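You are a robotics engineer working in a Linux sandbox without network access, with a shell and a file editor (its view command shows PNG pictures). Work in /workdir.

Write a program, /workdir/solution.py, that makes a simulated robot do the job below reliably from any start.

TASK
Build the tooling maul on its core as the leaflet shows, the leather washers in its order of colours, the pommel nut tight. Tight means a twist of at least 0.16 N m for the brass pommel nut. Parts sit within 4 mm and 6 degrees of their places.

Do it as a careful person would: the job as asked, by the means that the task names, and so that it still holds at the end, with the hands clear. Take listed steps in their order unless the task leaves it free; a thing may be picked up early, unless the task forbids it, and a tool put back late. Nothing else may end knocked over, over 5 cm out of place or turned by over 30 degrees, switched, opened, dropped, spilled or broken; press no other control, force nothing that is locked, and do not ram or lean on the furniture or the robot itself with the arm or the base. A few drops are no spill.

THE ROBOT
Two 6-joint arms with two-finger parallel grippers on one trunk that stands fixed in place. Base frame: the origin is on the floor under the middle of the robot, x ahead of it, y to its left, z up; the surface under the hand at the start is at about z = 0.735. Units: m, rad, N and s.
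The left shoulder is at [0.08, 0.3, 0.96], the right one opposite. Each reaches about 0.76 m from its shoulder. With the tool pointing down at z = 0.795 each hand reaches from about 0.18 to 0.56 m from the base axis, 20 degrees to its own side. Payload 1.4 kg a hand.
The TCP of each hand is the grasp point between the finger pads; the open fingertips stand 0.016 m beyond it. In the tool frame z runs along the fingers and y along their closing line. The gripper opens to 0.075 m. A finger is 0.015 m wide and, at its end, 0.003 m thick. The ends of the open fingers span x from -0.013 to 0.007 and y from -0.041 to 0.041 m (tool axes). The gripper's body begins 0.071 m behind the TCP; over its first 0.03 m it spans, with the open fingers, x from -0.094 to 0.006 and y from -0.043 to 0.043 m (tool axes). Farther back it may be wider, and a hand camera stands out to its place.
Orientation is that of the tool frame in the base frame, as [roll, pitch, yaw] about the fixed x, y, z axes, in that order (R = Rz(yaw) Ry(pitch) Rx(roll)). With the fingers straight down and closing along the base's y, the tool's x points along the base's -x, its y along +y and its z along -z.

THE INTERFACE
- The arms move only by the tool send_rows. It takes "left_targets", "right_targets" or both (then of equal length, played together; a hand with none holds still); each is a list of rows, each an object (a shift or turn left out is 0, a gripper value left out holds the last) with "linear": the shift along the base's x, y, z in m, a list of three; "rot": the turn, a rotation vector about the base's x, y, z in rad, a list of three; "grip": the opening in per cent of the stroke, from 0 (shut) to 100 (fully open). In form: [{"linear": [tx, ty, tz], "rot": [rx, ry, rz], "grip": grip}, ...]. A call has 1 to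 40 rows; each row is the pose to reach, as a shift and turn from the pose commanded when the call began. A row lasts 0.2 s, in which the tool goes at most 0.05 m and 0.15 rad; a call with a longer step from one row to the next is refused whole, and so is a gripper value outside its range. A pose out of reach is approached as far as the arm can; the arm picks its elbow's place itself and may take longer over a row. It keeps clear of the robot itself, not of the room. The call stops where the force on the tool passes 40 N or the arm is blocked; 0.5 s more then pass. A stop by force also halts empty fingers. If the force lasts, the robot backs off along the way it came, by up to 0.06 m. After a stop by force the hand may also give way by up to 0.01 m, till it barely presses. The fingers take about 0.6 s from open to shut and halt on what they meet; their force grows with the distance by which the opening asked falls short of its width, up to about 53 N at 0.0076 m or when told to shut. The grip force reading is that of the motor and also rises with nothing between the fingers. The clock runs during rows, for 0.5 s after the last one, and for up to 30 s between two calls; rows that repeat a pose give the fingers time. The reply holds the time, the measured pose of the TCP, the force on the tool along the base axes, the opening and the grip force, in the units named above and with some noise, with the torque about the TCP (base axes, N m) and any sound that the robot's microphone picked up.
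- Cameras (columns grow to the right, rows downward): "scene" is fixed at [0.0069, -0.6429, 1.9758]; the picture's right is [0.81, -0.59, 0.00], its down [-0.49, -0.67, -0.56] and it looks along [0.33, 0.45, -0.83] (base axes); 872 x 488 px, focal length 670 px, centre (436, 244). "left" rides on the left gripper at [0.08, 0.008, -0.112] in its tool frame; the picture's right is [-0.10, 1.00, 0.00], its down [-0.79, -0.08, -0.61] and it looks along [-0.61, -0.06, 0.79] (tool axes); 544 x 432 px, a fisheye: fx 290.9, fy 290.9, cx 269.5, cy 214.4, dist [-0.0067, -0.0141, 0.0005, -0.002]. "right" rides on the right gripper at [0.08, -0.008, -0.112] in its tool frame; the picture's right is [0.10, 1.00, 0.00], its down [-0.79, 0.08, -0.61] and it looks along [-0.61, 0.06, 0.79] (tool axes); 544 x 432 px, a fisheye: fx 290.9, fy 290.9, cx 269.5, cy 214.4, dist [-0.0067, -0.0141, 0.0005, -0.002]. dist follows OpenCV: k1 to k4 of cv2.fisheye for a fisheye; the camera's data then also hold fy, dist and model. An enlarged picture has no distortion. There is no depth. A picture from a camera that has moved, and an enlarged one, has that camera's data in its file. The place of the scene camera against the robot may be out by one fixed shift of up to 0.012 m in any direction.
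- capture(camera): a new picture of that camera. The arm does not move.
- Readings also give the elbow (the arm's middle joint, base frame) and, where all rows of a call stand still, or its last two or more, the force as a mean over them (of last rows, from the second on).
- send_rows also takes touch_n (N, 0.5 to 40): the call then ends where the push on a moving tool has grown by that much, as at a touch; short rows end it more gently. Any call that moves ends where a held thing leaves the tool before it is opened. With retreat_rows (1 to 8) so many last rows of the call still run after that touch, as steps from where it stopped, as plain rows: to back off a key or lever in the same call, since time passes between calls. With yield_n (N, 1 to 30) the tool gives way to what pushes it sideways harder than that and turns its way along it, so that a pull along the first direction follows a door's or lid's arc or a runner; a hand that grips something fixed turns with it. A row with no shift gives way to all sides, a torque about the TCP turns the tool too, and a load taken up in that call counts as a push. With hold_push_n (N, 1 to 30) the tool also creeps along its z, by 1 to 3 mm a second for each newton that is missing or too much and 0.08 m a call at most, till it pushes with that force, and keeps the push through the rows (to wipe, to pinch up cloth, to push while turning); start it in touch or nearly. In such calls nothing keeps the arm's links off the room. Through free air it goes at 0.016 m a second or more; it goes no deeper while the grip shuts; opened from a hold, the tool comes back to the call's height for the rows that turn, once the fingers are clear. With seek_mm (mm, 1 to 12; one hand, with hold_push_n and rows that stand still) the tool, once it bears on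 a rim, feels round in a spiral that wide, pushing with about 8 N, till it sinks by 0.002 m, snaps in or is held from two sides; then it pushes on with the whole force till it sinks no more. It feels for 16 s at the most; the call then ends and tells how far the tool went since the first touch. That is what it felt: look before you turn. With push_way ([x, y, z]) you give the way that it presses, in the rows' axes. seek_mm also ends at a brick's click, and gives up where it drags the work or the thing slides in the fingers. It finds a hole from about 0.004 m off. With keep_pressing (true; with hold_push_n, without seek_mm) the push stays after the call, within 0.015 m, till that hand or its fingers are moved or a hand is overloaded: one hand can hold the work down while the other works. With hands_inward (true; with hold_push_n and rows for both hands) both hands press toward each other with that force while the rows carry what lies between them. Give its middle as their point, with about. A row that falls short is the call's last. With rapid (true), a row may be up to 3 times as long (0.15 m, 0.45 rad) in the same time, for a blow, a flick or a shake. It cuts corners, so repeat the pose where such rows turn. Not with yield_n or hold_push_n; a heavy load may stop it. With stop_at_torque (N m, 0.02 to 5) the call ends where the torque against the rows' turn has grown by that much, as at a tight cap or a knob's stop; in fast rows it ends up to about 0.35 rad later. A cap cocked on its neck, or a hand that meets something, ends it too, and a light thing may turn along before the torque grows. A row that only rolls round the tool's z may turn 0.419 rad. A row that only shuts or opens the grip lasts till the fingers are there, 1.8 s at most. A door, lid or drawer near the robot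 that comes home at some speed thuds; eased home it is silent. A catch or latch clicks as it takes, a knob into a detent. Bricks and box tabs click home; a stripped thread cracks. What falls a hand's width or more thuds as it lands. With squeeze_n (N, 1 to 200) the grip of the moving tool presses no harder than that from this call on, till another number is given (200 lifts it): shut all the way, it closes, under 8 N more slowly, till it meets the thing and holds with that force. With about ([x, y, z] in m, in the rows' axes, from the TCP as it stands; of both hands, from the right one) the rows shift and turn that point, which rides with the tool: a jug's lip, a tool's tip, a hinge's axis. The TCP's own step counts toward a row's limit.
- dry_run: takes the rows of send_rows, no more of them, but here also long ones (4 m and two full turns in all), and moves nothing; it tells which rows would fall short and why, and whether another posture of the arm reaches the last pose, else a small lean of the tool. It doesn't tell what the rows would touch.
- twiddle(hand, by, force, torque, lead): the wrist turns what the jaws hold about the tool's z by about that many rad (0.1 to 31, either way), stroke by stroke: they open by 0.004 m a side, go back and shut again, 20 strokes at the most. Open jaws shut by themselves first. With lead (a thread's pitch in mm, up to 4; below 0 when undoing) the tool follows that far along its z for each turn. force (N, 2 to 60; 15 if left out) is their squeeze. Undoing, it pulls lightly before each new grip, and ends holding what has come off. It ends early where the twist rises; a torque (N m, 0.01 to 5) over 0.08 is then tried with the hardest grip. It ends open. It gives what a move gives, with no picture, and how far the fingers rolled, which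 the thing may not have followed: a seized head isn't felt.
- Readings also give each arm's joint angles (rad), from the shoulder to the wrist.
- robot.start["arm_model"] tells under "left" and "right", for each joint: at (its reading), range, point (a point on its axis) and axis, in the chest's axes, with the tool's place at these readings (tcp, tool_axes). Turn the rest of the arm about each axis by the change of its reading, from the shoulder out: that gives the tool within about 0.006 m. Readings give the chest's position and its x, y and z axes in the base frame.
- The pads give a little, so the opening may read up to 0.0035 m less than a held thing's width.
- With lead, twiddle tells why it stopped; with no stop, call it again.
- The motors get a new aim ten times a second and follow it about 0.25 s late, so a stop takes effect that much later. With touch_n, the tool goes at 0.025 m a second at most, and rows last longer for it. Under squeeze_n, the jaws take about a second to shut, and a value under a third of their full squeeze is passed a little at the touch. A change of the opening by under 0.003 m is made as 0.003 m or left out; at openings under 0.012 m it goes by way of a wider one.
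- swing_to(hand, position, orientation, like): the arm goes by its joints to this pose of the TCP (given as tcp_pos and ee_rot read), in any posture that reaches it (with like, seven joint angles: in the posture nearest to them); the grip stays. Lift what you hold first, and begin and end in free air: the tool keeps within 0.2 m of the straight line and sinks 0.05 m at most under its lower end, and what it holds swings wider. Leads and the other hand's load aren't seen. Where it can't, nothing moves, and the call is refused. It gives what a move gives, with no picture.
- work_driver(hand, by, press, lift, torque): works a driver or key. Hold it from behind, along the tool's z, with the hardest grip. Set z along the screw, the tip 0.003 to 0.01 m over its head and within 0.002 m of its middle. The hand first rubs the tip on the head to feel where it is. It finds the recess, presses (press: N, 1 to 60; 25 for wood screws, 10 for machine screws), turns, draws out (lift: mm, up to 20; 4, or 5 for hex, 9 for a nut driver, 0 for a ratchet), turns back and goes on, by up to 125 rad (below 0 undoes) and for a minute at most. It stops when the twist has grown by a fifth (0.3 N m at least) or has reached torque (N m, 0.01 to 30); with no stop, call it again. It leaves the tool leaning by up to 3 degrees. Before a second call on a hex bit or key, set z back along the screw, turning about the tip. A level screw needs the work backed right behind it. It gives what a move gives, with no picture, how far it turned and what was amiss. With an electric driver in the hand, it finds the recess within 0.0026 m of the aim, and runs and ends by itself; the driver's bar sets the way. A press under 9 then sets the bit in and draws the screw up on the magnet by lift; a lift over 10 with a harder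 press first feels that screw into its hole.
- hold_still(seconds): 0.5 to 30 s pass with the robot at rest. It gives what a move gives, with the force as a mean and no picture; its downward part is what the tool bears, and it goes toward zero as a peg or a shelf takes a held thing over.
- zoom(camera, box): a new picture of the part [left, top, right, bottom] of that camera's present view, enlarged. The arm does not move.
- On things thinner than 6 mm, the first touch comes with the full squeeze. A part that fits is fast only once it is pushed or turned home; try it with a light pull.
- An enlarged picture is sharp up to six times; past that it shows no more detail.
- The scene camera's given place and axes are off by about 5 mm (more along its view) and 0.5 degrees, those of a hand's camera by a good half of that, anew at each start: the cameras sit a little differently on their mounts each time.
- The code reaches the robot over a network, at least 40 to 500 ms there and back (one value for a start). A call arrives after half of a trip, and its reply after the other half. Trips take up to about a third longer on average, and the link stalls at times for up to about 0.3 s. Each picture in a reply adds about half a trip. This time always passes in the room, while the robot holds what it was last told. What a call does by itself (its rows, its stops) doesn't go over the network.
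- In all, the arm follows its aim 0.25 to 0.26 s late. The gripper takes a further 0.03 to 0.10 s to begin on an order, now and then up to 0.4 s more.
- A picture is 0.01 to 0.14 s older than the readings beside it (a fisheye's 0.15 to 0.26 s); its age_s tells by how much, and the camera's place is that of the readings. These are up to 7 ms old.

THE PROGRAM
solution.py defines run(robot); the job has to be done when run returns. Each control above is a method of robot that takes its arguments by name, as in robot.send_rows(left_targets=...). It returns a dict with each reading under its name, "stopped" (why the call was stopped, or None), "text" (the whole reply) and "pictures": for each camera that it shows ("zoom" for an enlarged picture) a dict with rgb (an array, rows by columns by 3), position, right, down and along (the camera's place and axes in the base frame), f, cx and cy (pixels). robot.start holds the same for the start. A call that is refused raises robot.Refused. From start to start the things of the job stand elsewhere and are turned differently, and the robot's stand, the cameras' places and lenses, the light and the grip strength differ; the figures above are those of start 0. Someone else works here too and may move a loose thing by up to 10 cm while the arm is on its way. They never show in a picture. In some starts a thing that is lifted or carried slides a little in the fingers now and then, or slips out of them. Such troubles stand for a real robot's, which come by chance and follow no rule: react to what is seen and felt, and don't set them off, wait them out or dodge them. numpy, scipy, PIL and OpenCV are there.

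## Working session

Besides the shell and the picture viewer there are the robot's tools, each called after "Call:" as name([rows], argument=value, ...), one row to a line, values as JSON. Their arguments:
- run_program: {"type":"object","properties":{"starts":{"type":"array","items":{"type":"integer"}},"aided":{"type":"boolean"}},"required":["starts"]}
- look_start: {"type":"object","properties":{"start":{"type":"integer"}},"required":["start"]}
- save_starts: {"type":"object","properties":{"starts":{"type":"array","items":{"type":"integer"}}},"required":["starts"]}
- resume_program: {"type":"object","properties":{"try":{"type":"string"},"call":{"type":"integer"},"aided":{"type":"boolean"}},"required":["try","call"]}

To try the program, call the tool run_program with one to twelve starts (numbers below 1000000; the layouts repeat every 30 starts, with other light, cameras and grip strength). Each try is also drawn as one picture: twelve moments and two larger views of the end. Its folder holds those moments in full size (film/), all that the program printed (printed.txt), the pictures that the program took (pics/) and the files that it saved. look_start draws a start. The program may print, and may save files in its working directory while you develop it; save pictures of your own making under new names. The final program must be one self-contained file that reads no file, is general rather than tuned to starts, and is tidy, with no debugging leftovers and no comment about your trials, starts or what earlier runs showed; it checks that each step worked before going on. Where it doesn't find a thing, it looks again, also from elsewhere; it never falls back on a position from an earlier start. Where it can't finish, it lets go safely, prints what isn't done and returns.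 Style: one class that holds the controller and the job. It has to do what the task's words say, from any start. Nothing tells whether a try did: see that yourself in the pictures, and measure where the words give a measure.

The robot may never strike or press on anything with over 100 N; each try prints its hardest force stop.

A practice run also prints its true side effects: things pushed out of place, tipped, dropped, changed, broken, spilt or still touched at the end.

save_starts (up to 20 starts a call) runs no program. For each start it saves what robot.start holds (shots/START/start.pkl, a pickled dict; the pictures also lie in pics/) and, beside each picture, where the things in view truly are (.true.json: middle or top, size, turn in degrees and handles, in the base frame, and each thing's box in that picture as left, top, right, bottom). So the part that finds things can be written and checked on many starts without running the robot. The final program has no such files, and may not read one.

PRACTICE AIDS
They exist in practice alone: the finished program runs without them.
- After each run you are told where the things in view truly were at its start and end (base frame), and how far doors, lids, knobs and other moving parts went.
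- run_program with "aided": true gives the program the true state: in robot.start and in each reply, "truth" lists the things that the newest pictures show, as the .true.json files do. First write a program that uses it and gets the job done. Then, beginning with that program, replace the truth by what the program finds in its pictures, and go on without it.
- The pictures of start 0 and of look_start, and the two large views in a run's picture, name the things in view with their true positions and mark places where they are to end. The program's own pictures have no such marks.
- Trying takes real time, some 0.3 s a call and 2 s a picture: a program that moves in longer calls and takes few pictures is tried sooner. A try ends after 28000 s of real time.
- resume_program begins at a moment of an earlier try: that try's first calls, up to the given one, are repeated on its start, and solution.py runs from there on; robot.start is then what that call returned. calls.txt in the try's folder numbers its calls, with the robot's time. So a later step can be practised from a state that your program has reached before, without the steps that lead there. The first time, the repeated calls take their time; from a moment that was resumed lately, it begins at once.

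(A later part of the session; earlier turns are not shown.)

```bash
cd /workdir && cat src/c_vision.py src/d_arms.py
```

```text
def camera_frame(picture):
    return frame(turn(rotvec(np.c_[picture["right"], picture["down"], picture["along"]])), picture["position"])


def view_of(picture, pose):
    """A picture with its lens, taken from this pose."""
    return Rec(img=cv2.GaussianBlur(picture["rgb"].astype(np.float32), (0, 0), 0.7), pos=pose[:3, 3].copy(),
               R=pose[:3, :3], f=picture["f"], c=np.array([picture["cx"], picture["cy"]]),
               dist=picture["dist"] if picture.get("model") == "fisheye" else None, hands=[])


def project(view, X):
    q = (X - view.pos) @ view.R
    if view.dist is None:
        return view.c + view.f * q[..., :2] / np.maximum(q[..., 2:], 1e-3)
    r = length(q[..., :2])[..., None] + 1e-12
    t = np.minimum(np.arctan2(r, q[..., 2:]), 1.5)
    return view.c + view.f * t * np.polyval([*view.dist[::-1], 1], t * t) * q[..., :2] / r


def inside(view, uv, border=2):
    return ((uv > border) & (uv < np.array(view.img.shape[1::-1]) - border)).all(-1)


def sample(view, uv):
    grid = (uv.reshape(len(uv), -1, 2) - 0.5).astype(np.float32)
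    values = cv2.remap(view.img, grid, None, cv2.INTER_LINEAR, borderMode=cv2.BORDER_REPLICATE)
    return values.reshape(*uv.shape[:-1], 3)


def chroma(rgb):
    return -np.diff(np.log(rgb + 1.0), axis=-1)


def ring_colour(view, centre, axis, radius):
    return np.median(sample(view, project(view, circle(centre, axis, radius, 32))), axis=0)


def at_height(eye, point, z):
    """Where the line of sight through a point meets the level z."""
    return eye + (point - eye) * (z - eye[2]) / (point[2] - eye[2])


def outline(form, centre, axis, eye, n):
    """n points on a turned part's silhouette and visible rims, and the edges' directions there."""
    height = (eye - centre) @ axis
    out = eye - centre - height * axis
    rho = length(out) + 1e-9
    ex = out / rho
    ey = np.cross(axis, ex)
    prof = form.profile
    step = np.diff(prof, axis=0)
    facing = np.arccos(np.clip((prof[:-1, 0] + step[:, 0] * (height - prof[:-1, 1]) / step[:, 1]) / rho, -1, 1))
    facing = np.r_[np.pi * (height < prof[0, 1]), facing, np.pi * (height > prof[-1, 1])]
    keys = np.c_[np.repeat(prof, 2, axis=0), np.repeat(facing, 2)[1:-1]]
    pieces = [(a, b) for a, b in zip(keys, keys[1:]) if a[2] != b[2] or 0 < a[2] < np.pi]
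    pieces += [([*prof[i], 0], [*prof[i], facing[i:i + 2].min()]) for i in form.creases if facing[i:i + 2].min() > 0]
    if height - form.top > 0.1 * rho:
        for r, z in form.rings:
            chamfer = max(form.top - z, 0)
            hidden = np.arccos(min((height - form.top) / rho, 1))
            pieces += [([r + chamfer, z + chamfer, 0], [r + chamfer, z + chamfer, hidden]), ([r, z, hidden], [r, z, np.pi])]
    first, last = np.array(pieces).transpose(1, 0, 2)
    span = last - first
    ends = np.cumsum(length(span * np.c_[np.ones((len(span), 2)), first[:, 0]]))
    where = np.interp((np.arange(n // 2) + 0.5) / (n // 2) * ends[-1], np.r_[0, ends], np.arange(len(ends) + 1))
    i = where.astype(int)
    r, z, t = np.tile(first[i] + span[i] * (where - i)[:, None], (2, 1)).T[:, :, None]
    dr, dz, dt = np.tile(span[i], (2, 1)).T[:, :, None]
    side = np.repeat([1, -1], n // 2)[:, None]
    radial = np.cos(t) * ex + side * np.sin(t) * ey
    around = side * np.cos(t) * ey - np.sin(t) * ex
    return centre + z * axis + r * radial, unit(dz * axis + dr * radial + r * dt * around)


def in_sight(view, points, tangents):
    """Those points of an outline, with their directions, that no finger hides."""
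    seen = np.ones(len(points), bool)
    for tool, opening in view.hands:
        eye, ends = apply(inverse(tool), view.pos), apply(inverse(tool), points)
        for y in (-opening / 2 + 0.0004, opening / 2 - 0.0004):
            share = (y - eye[1]) / (ends[:, 1] - eye[1] + 1e-12)
            for x, _, z in (ends.T, (eye + share[:, None] * (ends - eye)).T):
                seen &= ~((0 < share) & (share < 1) & (x < 0.008) & (z < 0.018) & (x > 1.2 * z - 0.026))
    return (points[seen], tangents[seen]) if seen.sum() > 8 else (points, tangents)


def finger_outline(opening):
    """Points on the outer edges of both fingers in the tool frame, and the edges' directions there."""
    pieces = list(zip(FINGER_EDGE, FINGER_EDGE[1:], (8, 2, 20, 12)))
    points = np.vstack([np.linspace(a, b, n + 2)[1:-1] for a, b, n in pieces]) + [0, opening / 2, 0]
    tangents = np.vstack([np.tile(unit(b - a), (n, 1)) for a, b, n in pieces])
    return np.vstack([points, points * [1, -1, 1]]), np.vstack([tangents, tangents * [1, -1, 1]])


def edge_field(rgb):
    """Per pixel, the cosine and sine of twice the direction across an edge, fading where there is none."""
    tone = cv2.GaussianBlur(np.sqrt(rgb + 8), (0, 0), 0.7)
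    gx, gy = (cv2.Sobel(tone, -1, *d, scale=0.25) for d in ((1, 0), (0, 1)))
    field = np.dstack([(gx * gx - gy * gy).sum(2), 2 * (gx * gy).sum(2)])
    return field / ((gx * gx + gy * gy).sum(2, keepdims=True) + 1.0)


def ring_peaks(view, z, radii, count, cell=0.0015):
    """The places on the level z, round the camera, where circles of these radii show best."""
    steps = np.arange(-0.36, 0.36, cell)
    plane = np.dstack([*np.meshgrid(steps + view.pos[0] + 0.15, steps + view.pos[1]), np.full((len(steps),) * 2, z)])
    uv = project(view, plane)
    field = edge_field(sample(view, uv)) * inside(view, uv)[..., None]
    n = int(max(radii) * 1.3 / cell) + 2
    ky, kx = np.mgrid[-n:n + 1, -n:n + 1] * cell
    ring = sum(np.exp(-0.5 * ((np.hypot(kx, ky) - r) / (0.0008 + 0.05 * r)) ** 2) for r in radii)
    twice = 2 * np.arctan2(ky, kx)
    answer = sum(cv2.filter2D(field[..., i], -1, ring * wave(twice)) for i, wave in enumerate((np.cos, np.sin)))
    i, j = np.nonzero((answer == cv2.dilate(answer, np.ones((n, n)))) & (answer > 0.15 * ring.sum()))
    best = np.argsort(-answer[i, j])[:count]
    return plane[i[best], j[best]]


def slide(view, outlines, doubt, cell=0.0008):
    """How well each outline lies on edges when slid across the picture by up to doubt, and its best shift."""
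    metres = (outlines[0][0].mean(0) - view.pos) @ view.R[:, 2] / view.f
    scale, reach = metres / cell, int(doubt / cell)
    field = edge_field(cv2.resize(view.img, None, fx=scale, fy=scale, interpolation=cv2.INTER_AREA))
    field = np.pad(cv2.GaussianBlur(field, (0, 0), 0.7), ((2 * reach + 1,) * 2,) * 2 + ((0, 0),))
    windows = np.lib.stride_tricks.sliding_window_view(field, (2 * reach + 1,) * 2, axis=(0, 1))
    answers = []
    for points, tangents in outlines:
        uv = project(view, points)
        along = project(view, points + 1e-5 * tangents) - uv
        twice = 2 * np.arctan2(along[:, 0], -along[:, 1])
        col, row = np.clip((uv * scale).astype(int) + reach + 1, 0, np.array(windows.shape[1::-1]) - 1).T
        answers.append(np.einsum("nkij,kn->ij", windows[row, col], [np.cos(twice), np.sin(twice)]))
    answers = np.reshape(answers, (len(outlines), -1))
    row, col = np.divmod(answers.argmax(1), 2 * reach + 1)
    return answers.max(1), np.c_[col - reach, row - reach] @ view.R[:, :2].T * cell


def find_edges(view, points, tangents, moves, doubt):
    """Across each point, the three strongest edges within doubt: their offsets (in doubts) and strengths,
    and how far each of the moves takes the point that way."""
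    uv = project(view, points)
    normal = unit(project(view, points + 1e-5 * tangents) - uv + 1e-12)[:, ::-1] * [1, -1]
    reach = max(int(doubt * view.f / length(points.mean(0) - view.pos)), 3)
    k = np.arange(-reach - 2.0, reach + 3)
    along = np.c_[[-1, 0, 1]] * (normal[:, ::-1] * [-1, 1])[:, None, None]
    tone = np.sqrt(sample(view, uv[:, None, None] + k[:, None, None] * normal[:, None, None] + along).mean(2) + 8)
    slope = length(tone[:, 2:] - tone[:, :-2])
    mid = slope[:, 1:-1]
    peaks = np.where((mid >= slope[:, 2:]) & (mid > slope[:, :-2]), mid, 0)
    row, i = np.arange(len(uv))[:, None], np.argsort(-peaks, axis=1)[:, :3]
    a, b, c = slope[row, i], slope[row, i + 1], slope[row, i + 2]
    offset = k[i + 2] + np.clip(0.5 * (a - c) / np.minimum(a - 2 * b + c, -1e-6), -0.5, 0.5)
    J = np.array([((project(view, points + 1e-6 * m) - uv) * normal).sum(1) * 1e6 for m in moves]).T
    return offset / reach, np.minimum(peaks[row, i], 1) * inside(view, uv)[:, None], J / reach


def snap(edges, slack):
    """The mix of moves that best lays the points on their edges, and the share of points that fit."""
    offset, strength, J = map(np.vstack, zip(*edges))
    x, row = np.zeros(len(slack)), np.arange(len(J))
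    for _ in range(6):
        weight = strength / (1 + (4 * (offset - (J @ x)[:, None])) ** 2) ** 2
        best = weight.argmax(1)
        weight = weight[row, best]
        A = J.T @ (weight[:, None] * J) + np.diag((0.5 / np.array(slack)) ** 2)
        x = np.linalg.solve(A, J.T @ (weight * offset[row, best]))
    return x, weight.mean()


def narrowing(doubt):
    return np.geomspace(doubt, 0.0004, 7)


def fit_part(view, form, centre, axis, doubt):
    """Refines the pose of a turned part, known to about doubt, by its edges."""
    for reach in narrowing(doubt):
        across = seat(centre, axis, 0.0)[:3, :2].T
        points, tangents = in_sight(view, *outline(form, centre, axis, view.pos, 140))
        moves = [*np.eye(3), *(np.cross(w, points - centre) for w in across)]
        x, score = snap([find_edges(view, points, tangents, moves, reach)], [0.01] * 3 + [0.15] * 2)
        centre, axis = centre + x[:3], turn(x[3:] @ across) @ axis
    return Rec(centre=centre, axis=axis, score=score)


def find_part(view, form, guesses, doubt):
    """The pose of a turned part, from guesses (centre, axis) of which one is right to about doubt.

    The first guess is the likeliest, and is always tried."""
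    scores, shifts = slide(view, [in_sight(view, *outline(form, *guess, view.pos, 64)) for guess in guesses], doubt)
    tried = dict.fromkeys([0, *np.argsort(-scores)[:2]])
    fits = [fit_part(view, form, guesses[i][0] + shifts[i], guesses[i][1], reach) for i in tried for reach in (0.001, 0.003)]
    best = max(fits, key=lambda fit: fit.score)
    if 0.28 < best.score < 0.62:
        sight = unit(best.centre - view.pos)
        fits += [fit_part(view, form, best.centre + farther * sight, unit(best.axis + lean * sight), 0.0012)
                 for farther in (-0.004, 0.004) for lean in (-0.04, 0.04)]
    best = max(fits, key=lambda fit: fit.score)
    return max(best, fit_part(view, form, best.centre, best.axis, 0.002), key=lambda fit: fit.score)


def shows_hole(view, form, fit):
    radius, height = form.rings[-1]
    points = circle(fit.centre + height * fit.axis, fit.axis, radius, 32)
    offset, strength, _ = find_edges(view, points, unit(np.cross(fit.axis, points - fit.centre)), [UP], 0.0008)
    return (strength * (np.abs(offset) < 0.6)).max(1).mean() > 0.4


class Trouble(Exception):
    """A step did not work."""


class MaulBuilder:
    """The controller of both arms and the job."""

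    def __init__(self, robot):
        self.robot = robot
        self.arms = [self.make_arm("left", 1), self.make_arm("right", -1)]
        self.note(robot.start)
        for arm in self.arms:
            arm.command = arm.read
            arm.mount = inverse(arm.read) @ camera_frame(robot.start["pictures"][arm.name])
        self.sightings = []
        self.wide_views = []
        self.parts = []
        self.stand = None
        self.mat = None
        self.mat_z = MAT_Z
        self.built = []
        self.tight = False
        self.setbacks = 0

    # ---- arms

    def make_arm(self, name, side):
        start = self.robot.start
        model, chest = start["arm_model"][name], np.array(start["chest position"])
        at, limits, points, axes = (np.array(model[key])[JOINTS] for key in ("at", "range", "point", "axis"))
        return Rec(name=name, side=side, at=at, limits=limits, points=points + chest, axes=unit(axes),
                   tool=frame(turn(rotvec(np.transpose(model["tool_axes"]))), model["tcp"] + chest),
                   lens=view_of(start["pictures"][name], frame()), camera_shift=np.zeros(3), offsets=np.zeros(9),
                   lead=np.zeros((2, 3)), core_shift=np.zeros(3), load=None)

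    def note(self, reply):
        """Takes over the readings of a reply."""
        for arm in self.arms:
            if f"{arm.name}_tcp_pos" in reply:
                axes = Rotation.from_euler("xyz", reply[f"{arm.name}_ee_rot"]).as_matrix()
                arm.read = frame(axes, reply[f"{arm.name}_tcp_pos"])
                arm.q = np.array(reply[f"{arm.name}_joint angles"])[JOINTS]
                arm.opening = reply[f"{arm.name}_grip_width"]
                arm.force = np.array(reply[f"{arm.name}_contact_force"])
        return reply

    def pose(self, arm):
        """Where the tool truly is."""
        return correction(arm, arm.q, arm.offsets) @ arm.read

    def other(self, arm):
        return self.arms[arm is self.arms[0]]

    def send(self, arm, poses, opening=None, step=0.035, rest=1, **options):
        """Takes the arm through these true poses. Tells why it was stopped, if it was."""
        aims = [moved(pose, *arm.lead) for pose in poses]
        stops = [arm.command, *(chain(arm, posture(arm, np.array(aims))[0])[0] if aims else [arm.command])]
        rows = np.vstack([between(A, B, step) for A, B in zip(stops, stops[1:])] + [stops[-1:]] * rest)
        grip = {} if opening is None else {"grip": float(min(opening / STROKE, 1) * 100)}
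        for first in range(0, len(rows), 40):
            batch = rows[first:first + 40]
            targets = [{"linear": shift.tolist(), "rot": spin.tolist(), **grip}
                       for shift, spin in zip(*difference(batch, arm.command))]
            reply = self.note(self.robot.send_rows(**{f"{arm.name}_targets": targets}, **options))
            stopped = reply["stopped"] or reply.get(f"{arm.name} hand out of reach, approached as far as the arm can")
            arm.command = arm.read if stopped else batch[-1]
            self.debug_send(arm, stopped)
            if stopped:
                return stopped
        return None

    def grip(self, arm, opening, **options):
        self.send(arm, [], opening, rest=0, **options)

    def move(self, arm, poses, **options):
        stopped = self.send(arm, poses, **options)
        if stopped:
            raise Trouble(f"the {arm.name} arm was stopped: {stopped}")

    def settle(self, arm, goal, tolerance):
        """Brings the tool to a pose close by, aiming past it where friction or a load holds the arm back.

        It always comes slowly from above, so that the friction stays the same when it goes on down."""
        for _ in range(5):
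            self.move(arm, shifted(goal, np.outer([7, 7, 5.5, 4, 3, 2, 1, 0], UP) * 1e-3), step=0.012)
            miss = np.array(difference(goal, self.pose(arm)))
            if length(arm.lead[0] + miss[0]) > (0.018 if arm.load else 0.009):
                raise Trouble(f"something is in the way of the {arm.name} hand")
            off = length(miss * [[1, 1, 0.3], [1, 1, 0.5]]) > [tolerance, 0.012]
            if not off.any():
                return
            arm.lead = arm.lead + 0.9 * miss * off[:, None]

    # ---- keeping clear

    def stack_top(self):
        return self.mat_z + FLANGE_TOP + sum(part.form.foot + part.form.top for part in self.built)

    def posts(self, but):
        """The things on the mat as upright cylinders: x, y, radius, top."""
        posts = []
        for part in self.parts:
            if part is not but:
                sine = np.sin(angle(part.axis, UP))
                posts.append([*part.centre[:2], part.form.radius + part.form.top * sine + 0.001,
                              part.centre[2] + part.form.top + part.form.radius * sine + 0.001])
        if self.stand:
            stand = self.stand.centre[:2]
            posts += [[*stand, 0.053, self.mat_z + FLANGE_TOP], [*stand, 0.009, self.mat_z + CORE_TOP + 0.002]]
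            posts += [[*stand, part.form.radius + 0.001, part.centre[2] + part.form.top] for part in self.built]
        return np.reshape(posts, (-1, 4))

    def room(self, arm, q, opening, but=None, floor=0.0):
        """For rows of joint readings, the room that the arm has there: below 0 where it would touch or go under the floor."""
        points, radii = arm_balls(arm, q, opening)
        other = self.other(arm)
        its_points, its_radii = arm_balls(other, other.q[None], other.opening)
        posts, z = self.posts(but), points[..., 2]
        gaps = [distance_outside(length(points[:, :, None, :2] - posts[:, :2]) - posts[:, 2],
                                 z[..., None] - posts[:, 3]).min(-1, initial=1),
                (length(points[:, :, None] - its_points) - its_radii - 0.025).min(-1),
                distance_outside(points[..., 0] - 0.172, z - 0.857)]
        ground = z - self.mat_z
        if self.mat:
            ahead, aside, _ = np.moveaxis(apply(inverse(self.mat.frame), points), -1, 0)
            beyond, beside = ahead - self.mat.half[0], np.abs(aside) - self.mat.half[1]
            rail, leaflet, rest = (distance_outside(before, z - self.mat_z - height)
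                                   for before, height in ((-beyond, 0.027), (0.035 - beyond, 0.3), (0.03 - beside, 0.035)))
            gaps += [rail, leaflet, rest]
            ground = np.minimum(distance_outside(np.abs(ahead) - self.mat.half[0], beside, ground), z - TABLE_Z)
        gaps.append(ground - floor if floor else np.where((radii < 0.008) & (ground > radii - 0.001), 1, ground))
        return (np.min(gaps, axis=0) - radii).min(1)

    def room_at(self, arm, poses, opening, but=None):
        """The room that the arm has at each of these poses: below 0 also where it cannot reach."""
        q, reachable = posture(arm, poses)
        return np.where(reachable, self.room(arm, q, opening, but), -1)

    def station(self, arm, heading, radius, z, tilt):
        """A pose that faces away from the arm's own base."""
        facing = seat([*arm.points[0, :2], z], UP, heading)
        return facing @ frame(pointing(tilt), [radius, 0, 0])

    def route(self, arm, goal):
        """True poses that take the arm to the goal with room to spare, or None."""
        ends = np.array([self.pose(arm), goal])
        over = [shifted(T, UP * max(0.87 - T[2, 3], 0.02)) for T in ends]
        back = [self.station(arm, bearing(arm, p), 0.3, max(p[2], 0.9), 0.5) for p in ends[:, :3, 3]]
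        stops, reachable = posture(arm, np.array([goal, *over, *back]))
        stops = np.vstack([arm.q, stops[reachable]])
        tight = np.minimum(self.room(arm, stops[:2], arm.opening, floor=0.03), 0.02)
        if not reachable[0] or tight[1] < 0:
            return None

        def roomy(q):
            need = np.minimum(tight - 0.3 * np.abs(tight) + 0.02 * length(q[:, None] - stops[:2]), 0.012).min(1)
            return self.room(arm, q, arm.opening, floor=0.03) >= need

        chance = np.random.default_rng(self.setbacks)
        for _ in range(4):
            way = shortest_way(stops, lambda a, b: roomy(joint_line(a, b)).all())
            if way is not None:
                return thinned(tool_poses(arm, np.vstack([joint_line(a, b) for a, b in zip(way, way[1:])])), 0.03)
            more = np.tile(stops[:2], (30, 1)) + chance.normal(size=(60, 6)) * chance.uniform(0.05, 0.3, (60, 1))
            more = more[(np.abs(more - arm.limits.mean(1)) < np.ptp(arm.limits, axis=1) / 2 - 0.1).all(1)]
            stops = np.vstack([stops, more[roomy(more)]])
        return None

    def travel(self, arm, goal):
        """Takes the arm to a pose through free air."""
        path = self.route(arm, goal)
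        if path is None:
            raise Trouble(f"found no free way for the {arm.name} arm")
        self.move(arm, path[1:] if len(path) > 1 else path)

    def park_both(self):
        for arm in sorted(self.arms, key=lambda arm: arm.side * self.pose(arm)[1, 3]):
            goal = self.station(arm, 0.2 * arm.side, 0.28, 0.93, 0.4)
            if length(difference(goal, self.pose(arm))[0]) > 0.02:
                self.travel(arm, goal)
```

```bash
cd /workdir && cat src/e_find.py src/f_pick.py
```

```text
    # ---- pictures

    def placed(self, arm, picture, q):
        """The view of a hand's picture from where the camera truly was."""
        tool = correction(arm, q, arm.offsets) @ camera_frame(picture) @ inverse(arm.mount)
        view = view_of(picture, tool @ shifted(arm.mount, arm.camera_shift))
        view.tool = tool
        return view

    def zoom(self, arm, point, radius):
        """An enlarged view of the ball round a point, or None if the hand's camera does not face it."""
        seen = apply(inverse(self.pose(arm) @ shifted(arm.mount, arm.camera_shift)), point)
        middle, half = project(arm.lens, seen), arm.lens.f * radius / length(seen)
        if not inside(arm.lens, middle, 0.5 * half):
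            return None
        size = arm.lens.img.shape[1::-1]
        box = np.clip([middle - half, middle + half], 0, size).astype(int).ravel().tolist()
        reply = self.note(self.robot.zoom(camera=arm.name, box=box))
        view = self.placed(arm, reply["pictures"]["zoom"], arm.q)
        view.hands = [(self.pose(hand), hand.opening) for hand in self.arms]
        return view

    def find_cameras(self):
        """Measures where each hand's camera sits, from its view of the fingers at two openings."""
        shots = {arm.name: [] for arm in self.arms}
        for opening in (0.06, 0.015):
            for arm in self.arms:
                self.send(arm, [], opening, rest=4)
                view = self.zoom(arm, self.pose(arm)[:3, 3], 0.05)
                view.pos, view.R = arm.mount[:3, 3], arm.mount[:3, :3]
                shots[arm.name].append((view, *finger_outline(arm.opening)))
        for arm in self.arms:
            view, *edge = shots[arm.name][-1]
            shift = slide(view, [edge], 0.012)[1][0]
            for reach in narrowing(0.005):
                edges = [find_edges(view, points + shift, tangents, np.eye(3), reach)
                         for view, points, tangents in shots[arm.name]]
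                step, score = snap(edges, [0.01] * 3)
                shift = shift + step
            arm.camera_shift = -shift
            self.log("camera", arm.name, -shift * 1e3, score)

    def recognise(self, view, kind, guesses, doubt):
        """The part of this kind that the view shows near one of the guesses (centre, axis), or None."""
        form = SHAPES[kind]
        fit = find_part(view, form, guesses, doubt)
        level = form.profile[form.profile[:, 0] >= 0.012, 1].max()
        colour = chroma(ring_colour(view, fit.centre + level * fit.axis, fit.axis, 0.012))
        name = min(LEATHERS, key=lambda leather: length(colour - COLOURS[leather])) if kind == "washer" else kind
        faces = angle(fit.axis, view.pos - fit.centre - form.top * fit.axis) < 1.25
        holed = kind in ("nut", "stand") or not faces or shows_hole(view, form, fit)
        self.debug_fit(view, kind, name, fit, colour, holed)
        glints = kind == "guard" and fit.score > 0.6
        if fit.score < 0.42 or not holed or length(colour - COLOURS[name]) > 0.35 + 0.4 * glints:
            return None
        return Rec(kind=kind, name=name, form=form, centre=fit.centre, axis=fit.axis, score=fit.score)

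    def identify(self, arm, spot, kinds, doubt=0.012):
        """The first of these kinds of part that lies at about this spot, or None."""
        view = self.zoom(arm, spot, max(SHAPES[kind].reach for kind in kinds) + doubt)
        for kind in kinds if view else ():
            centre = at_height(view.pos, spot, self.mat_z + SHAPES[kind].foot)
            guesses = [(centre, axis) for axis in leanings(0.53 * (kind != "stand")) if angle(axis, view.pos - centre) < 1.3]
            part = guesses and self.recognise(view, kind, guesses, doubt)
            if part and length(part.centre - centre) < 0.04:
                return part
        return None

    def scan(self, arm, wanted=lambda spot: True):
        """Takes a wide picture and looks closely at each wanted spot that may be a part. Gives the picture and the parts."""
        picture = self.note(self.robot.capture(camera=arm.name))["pictures"][arm.name]
        view, found = self.placed(arm, picture, arm.q), []
        for kinds, height, radii, count in CLUES:
            for spot in ring_peaks(view, self.mat_z + height, radii, count):
                spot[2] = self.mat_z + SHAPES[kinds[0]].foot if height > 0.02 else spot[2]
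                if wanted(spot) and all(length(spot - part.centre) > 0.025 for part in found):
                    found += filter(None, [self.identify(arm, spot, kinds)])
        return picture, found

    def look_for_more(self, arm, near, within):
        """Adds the parts round a place that are not yet known."""
        def unknown(spot):
            known = [part.centre for part in [*self.parts, self.stand]]
            return length((spot - near)[:2]) < within and length((spot - known)[:, :2]).min() > 0.02

        for part in self.scan(arm, unknown)[1]:
            if part.kind != "stand" and unknown(part.centre) and abs(part.centre[2] - part.form.foot - self.mat_z) < 0.014:
                self.log("NEW", part.name, part.centre)
                self.parts.append(part)

    # ---- survey

    def sighted(self, offsets):
        """The centres and axes of all sightings, given both arms' joint offsets."""
        frames = np.array([s.read for s in self.sightings])
        for arm, own in zip(self.arms, offsets):
            mine = [i for i, s in enumerate(self.sightings) if s.arm is arm]
            if mine:
                frames[mine] = correction(arm, np.array([self.sightings[i].q for i in mine]), own) @ frames[mine]
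        return frames[:, :3, 3], frames[:, :3, 2]

    def calibrate(self):
        """Finds the joint offsets with which the sighted parts lie flat on the mat, each in one place."""
        feet = np.array([SHAPES[s.kind].foot for s in self.sightings])
        kinds = np.array([s.kind for s in self.sightings])
        x = np.r_[self.arms[0].offsets, self.arms[1].offsets, self.mat_z - MAT_Z]
        doubt = np.r_[[0.005, 0.008, 0.008, 0.05, 0.02, 0.08, 0.003, 0.003, 0.003] * 2, 0.001]

        def misfit(x, same):
            centres, axes = self.sighted(x[:18].reshape(2, 9))
            apart = centres - same @ centres / same.sum(1, keepdims=True)
            return np.r_[apart[:, :2].ravel() / 0.002, (centres[:, 2] - feet - MAT_Z - x[18]) / 0.002,
                         axes[:, :2].ravel() / 0.02, x / doubt / 2]

        for near, loss in ((1e-6, "soft_l1"), (0.025, "cauchy"), (0.02, "cauchy")):
            centres = self.sighted(x[:18].reshape(2, 9))[0]
            same = (length(centres[:, None] - centres) < near) & (kinds[:, None] == kinds)
            x = least_squares(misfit, x, loss=loss, x_scale=doubt, args=(same,), max_nfev=15).x
        self.arms[0].offsets, self.arms[1].offsets, self.mat_z = x[:9], x[9:18], MAT_Z + x[18]

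    def list_parts(self):
        """Merges the sightings into the stand and the loose parts."""
        centres, axes = self.sighted([arm.offsets for arm in self.arms])
        groups = []
        for i in np.argsort([-s.score for s in self.sightings]):
            if abs(centres[i, 2] - SHAPES[self.sightings[i].kind].foot - self.mat_z + 0.002) < 0.008:
                near = [group for group in groups if length(centres[group[0]] - centres[i]) < 0.02]
                near[0].append(i) if near else groups.append([i])
        self.parts = []
        for group in groups:
            best = self.sightings[group[0]]
            alike = [i for i in group if self.sightings[i].kind == best.kind]
            part = Rec(kind=best.kind, name=best.name, form=SHAPES[best.kind], score=best.score,
                       centre=np.median(centres[alike], axis=0), axis=unit(np.median(axes[alike], axis=0)))
            if part.kind == "stand":
                self.stand = part
            else:
                self.parts.append(part)

    def find_mat(self):
        """The mat's rectangle, from where the wide pictures show the colour that lies round the stand."""
        cell, steps = 0.003, np.arange(-170, 171)
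        plane = np.dstack([*np.meshgrid(steps * cell, steps * cell), 0 * np.add.outer(steps, steps)])
        near = length(plane) < 0.12
        plane += [*self.stand.centre[:2], self.mat_z]
        votes = np.zeros(plane.shape[:2])
        for arm, q, picture in self.wide_views:
            view = self.placed(arm, picture, q)
            uv = project(view, plane)
            rgb = sample(view, uv)
            lit = inside(view, uv) & (rgb.mean(2) > 80) & (length(plane - view.pos) < 2.2 * (view.pos[2] - self.mat_z))
            if (lit & near).sum() > 0.4 * near.sum():
                alike = lit & (length(chroma(rgb) - np.median(chroma(rgb)[lit & near], axis=0)) < 0.06)
                labels = cv2.connectedComponents(cv2.morphologyEx(np.uint8(alike), cv2.MORPH_OPEN, np.ones((3, 3))))[1]
                votes += np.isin(labels, labels[near]) & (labels > 0)
        points = plane[votes > 0][:, :2]
        if len(points) < 5000:
            return
        yaw = np.radians(cv2.minAreaRect(np.float32(points))[2] + 45) % (np.pi / 2) - np.pi / 4
        facing = seat(np.zeros(3), UP, yaw)
        low, high = np.percentile(points @ facing[:2, :2], [0.3, 99.7], axis=0)
        self.mat = Rec(frame=facing @ frame(p=[*(low + high) / 2, self.mat_z]), half=(high - low) / 2 + 0.002)

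    def visit(self, arm, x, y, z, yaw, tilt):
        """Takes the arm to a lookout. Tells whether there was a free way."""
        path = self.route(arm, seat([x, arm.side * y, z], UP, arm.side * yaw) @ frame(pointing(tilt)))
        if path is not None:
            self.move(arm, path[1:], rest=2)
        return path is not None

    def survey(self):
        """Looks over the mat from all lookouts, for the joint offsets and the places of all things."""
        for place in LOOKOUTS:
            for arm in self.arms:
                if self.visit(arm, *place):
                    picture, found = self.scan(arm)
                    self.wide_views.append((arm, arm.q, picture))
                    undo = inverse(correction(arm, arm.q, arm.offsets))
                    self.sightings += [Rec(kind=part.kind, name=part.name, score=part.score, arm=arm, q=arm.q,
                                           read=undo @ seat(part.centre, part.axis, 0.0)) for part in found]
            if self.sightings:
                self.calibrate()
                self.list_parts()
            if self.stand:
                self.find_mat()
            self.debug_survey()
        if not self.mat:
            raise Trouble("did not find the stand on its mat")
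        for arm in self.arms:
            arm.core_shift = SAG * (self.outward(arm) + UP)

    def search(self, name):
        """Looks over the mat until a part of this name is found."""
        for place in LOOKOUTS:
            for arm in self.arms:
                if any(part.name == name for part in self.parts):
                    return
                if self.visit(arm, *place):
                    self.look_for_more(arm, self.stand.centre, 0.6)
        if not any(part.name == name for part in self.parts):
            raise Trouble(f"did not find the {name}")

    # ---- picking up

    def core(self, height):
        """The point of the core's axis at this height over its tip."""
        return np.r_[self.stand.centre[:2], self.mat_z + CORE_TOP + height]

    def over_core(self, arm, form, holds):
        """The tool's poses that hold a part clear over the core's tip, with the arm facing it."""
        return seat(self.core(form.reach + 0.012), UP, bearing(arm, self.core(0))) @ holds

    def usable(self, arm, form, holds):
        """For each hold, whether the arm can put a part so held on the core."""
        return posture(arm, shifted(self.over_core(arm, form, holds), UP * 0.01))[1]

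    def clearance(self, arm, poses, opening, part):
        """The least room on the way down to a part at each of these poses."""
        room = self.room_at(arm, poses, opening, part)
        for height, back in ((0.02, 0), (HOVER, 0), (HOVER, GRIPS[part.kind].back)):
            fine = room > 0
            if fine.any():
                room[fine] = np.minimum(room[fine], self.room_at(arm, backed(above(poses[fine], height), back), opening, part))
        return room

    def plan_grasps(self, part):
        """The ways to take a part (arm, yaw, tilt), with a cost that favours those with which it can go straight on the core.

        After a setback another yaw is favoured."""
        grip, plans = GRIPS[part.kind], []
        tilts, turns = np.radians(np.arange(0, 71, 5)), np.radians(np.arange(-90, 91, 10))
        holds = planned_hold(part.form, grip, tilts)
        for arm in self.arms:
            usable = self.usable(arm, part.form, holds)
            yaws = bearing(arm, part.centre) + turns
            grasps = (seat(part.centre, part.axis, yaws)[:, None] @ holds).reshape(-1, 4, 4)
            room = self.clearance(arm, grasps, grip.opening, part)
            for i in np.flatnonzero(room > 0):
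                y, t = divmod(i, len(tilts))
                cost = (abs(tilts[t] - grip.tilt) * 2 + (turns[y] - 0.6 * np.sin(2 * (self.setbacks // 2))) ** 2
                        + 0.003 / (room[i] + 0.001) + 10 * (not usable[t]) + length((part.centre - arm.points[0])[:2]))
                plans.append(Rec(cost=cost, part=part, arm=arm, yaw=yaws[y], hold=holds[t], room=room[i], tilt=tilts[t]))
        return plans

    def look_again(self, arm, part, doubt, others=(), view=None):
        """Corrects a part's pose by a close look, trying other guesses (centre, axis) too. Tells whether it was there."""
        view = view or self.zoom(arm, part.centre, part.form.reach + doubt)
        seen = view and find_part(view, part.form, [(part.centre, part.axis), *others], doubt)
        self.debug_again(view, part, seen)
        if not seen or seen.score < 0.3:
            return False
        part.centre, part.axis, part.score = seen.centre, seen.axis, seen.score
        return True

    def carried(self, arm):
        """Sets the held part's pose from that of the tool."""
        part = arm.load
        where = self.pose(arm) @ inverse(part.hold)
        part.centre, part.axis = where[:3, 3], where[:3, 2]
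        return part

    def holds(self, arm, part):
        return -0.006 < arm.opening - 2 * part.form.radius < 0.003

    def check_hold(self, arm, view=None):
        """Measures how the part sits in the fingers."""
        part = self.carried(arm)
        if not self.holds(arm, part):
            raise Trouble(f"the {part.name} slipped out of the fingers")
        if self.look_again(arm, part, 0.008, swung(part, self.pose(arm)), view):
            part.hold = hold_of(part, self.pose(arm))

    def forget(self, part):
        self.parts = [other for other in self.parts if other is not part]

    def pick(self, plan):
        arm, part = plan.arm, plan.part
        grip = GRIPS[part.kind]
        self.log("PICK", part.name, part.centre, arm.name, np.degrees([plan.yaw - bearing(arm, part.centre), plan.tilt]), plan.room, plan.cost)
        self.grip(arm, grip.opening)
        self.travel(arm, hover_pose(plan))
        view = self.zoom(arm, part.centre, part.form.reach + 0.012)
        seen = view and self.recognise(view, part.kind, [(part.centre, part.axis)], 0.012)
        if not seen or seen.name != part.name:
            self.forget(part)
            raise Trouble(f"the {part.name} is no longer where it was")
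        part.centre, part.axis = seen.centre, seen.axis
        self.look_for_more(arm, part.centre, 0.08)
        if self.clearance(arm, grasp_pose(plan)[None], arm.opening, part)[0] < -0.003:
            raise Trouble(f"there is no room to take the {part.name} as planned")
        if grip.back:
            self.move(arm, [above(grasp_pose(plan), HOVER)])
        self.settle(arm, above(grasp_pose(plan), 0.012), 0.001)
        if not self.look_again(arm, part, 0.005):
            raise Trouble(f"lost sight of the {part.name}")
        self.move(arm, [grasp_pose(plan)], step=0.003)
        self.look_again(arm, part, 0.004)
        part.hold = hold_of(part, self.pose(arm))
        self.log("hold error", (difference(part.hold, plan.hold)[0] * 1e3), np.degrees(difference(part.hold, plan.hold)[1]))
        self.grip(arm, 0, squeeze_n=grip.squeeze)
        if not self.holds(arm, part):
            raise Trouble(f"the fingers missed the {part.name}")
        self.forget(part)
        arm.load = part
        self.settle(arm, above(self.pose(arm), 0.04), 0.003)
        self.check_hold(arm)
        self.log("hold error", (difference(part.hold, plan.hold)[0] * 1e3), np.degrees(difference(part.hold, plan.hold)[1]))

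    def let_go(self, arm):
        """Opens the fingers a little, where the tool is."""
        part, arm.load, arm.lead = self.carried(arm), None, np.zeros((2, 3))
        self.send(arm, [self.pose(arm)], GRIPS[part.kind].opening, rest=3)
        return part

    def put_down(self, arm):
        """Lays the held part flat on the nearest roomy place of the mat."""
        part = self.carried(arm)
        grid = np.mgrid[-0.08:0.081:0.02, -0.28:0.281:0.02, 0:1].reshape(3, -1).T
        spots = apply(self.mat.frame, grid) + UP * part.form.foot
        posts = self.posts(None)
        free = (length(spots[:, None, :2] - posts[:, :2]) - posts[:, 2]).min(1) - part.form.radius
        out = length((spots - arm.points[0])[:, :2])
        cost = length(spots - part.centre) * 0.1 - np.minimum(free, 0.04) + np.maximum(np.abs(out - 0.45) - 0.1, 0)
        spots = spots[np.argsort(cost)[:40]]
        poses = seat(spots, UP, bearing(arm, spots)) @ part.hold
        arm.load = None
        fine = self.clearance(arm, shifted(poses, UP * 0.004), GRIPS[part.kind].opening, part) > 0
        arm.load = part
        if not fine.any():
            raise Trouble(f"found no place to put the {part.name} down")
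        goal = poses[fine.argmax()]
        self.log("PUT DOWN", spots[fine.argmax()])
        self.travel(arm, above(goal, HOVER))
        self.settle(arm, above(goal, 0.012), 0.002)
        self.send(arm, [above(goal, 0.004)], step=0.003)
        self.parts.append(self.let_go(arm))
        self.move(arm, [above(self.pose(arm), HOVER)], step=0.015)

    def fetch(self, name):
        """Takes a part of this name, held so that it can go on the core. Gives the arm that has it."""
        for _ in range(4):
            self.search(name)
            self.park_both()
            plans = [plan for part in self.parts if part.name == name for plan in self.plan_grasps(part)]
            plans = sorted(plans, key=lambda plan: plan.cost)[:24:3]
            plan = next((plan for plan in plans if self.route(plan.arm, hover_pose(plan)) is not None), None)
            if not plan:
                raise Trouble(f"cannot get at the {name}")
            self.pick(plan)
            if self.usable(plan.arm, plan.part.form, plan.part.hold[None])[0]:
                return plan.arm
            self.put_down(plan.arm)
        raise Trouble(f"got no good hold on the {name}")
```

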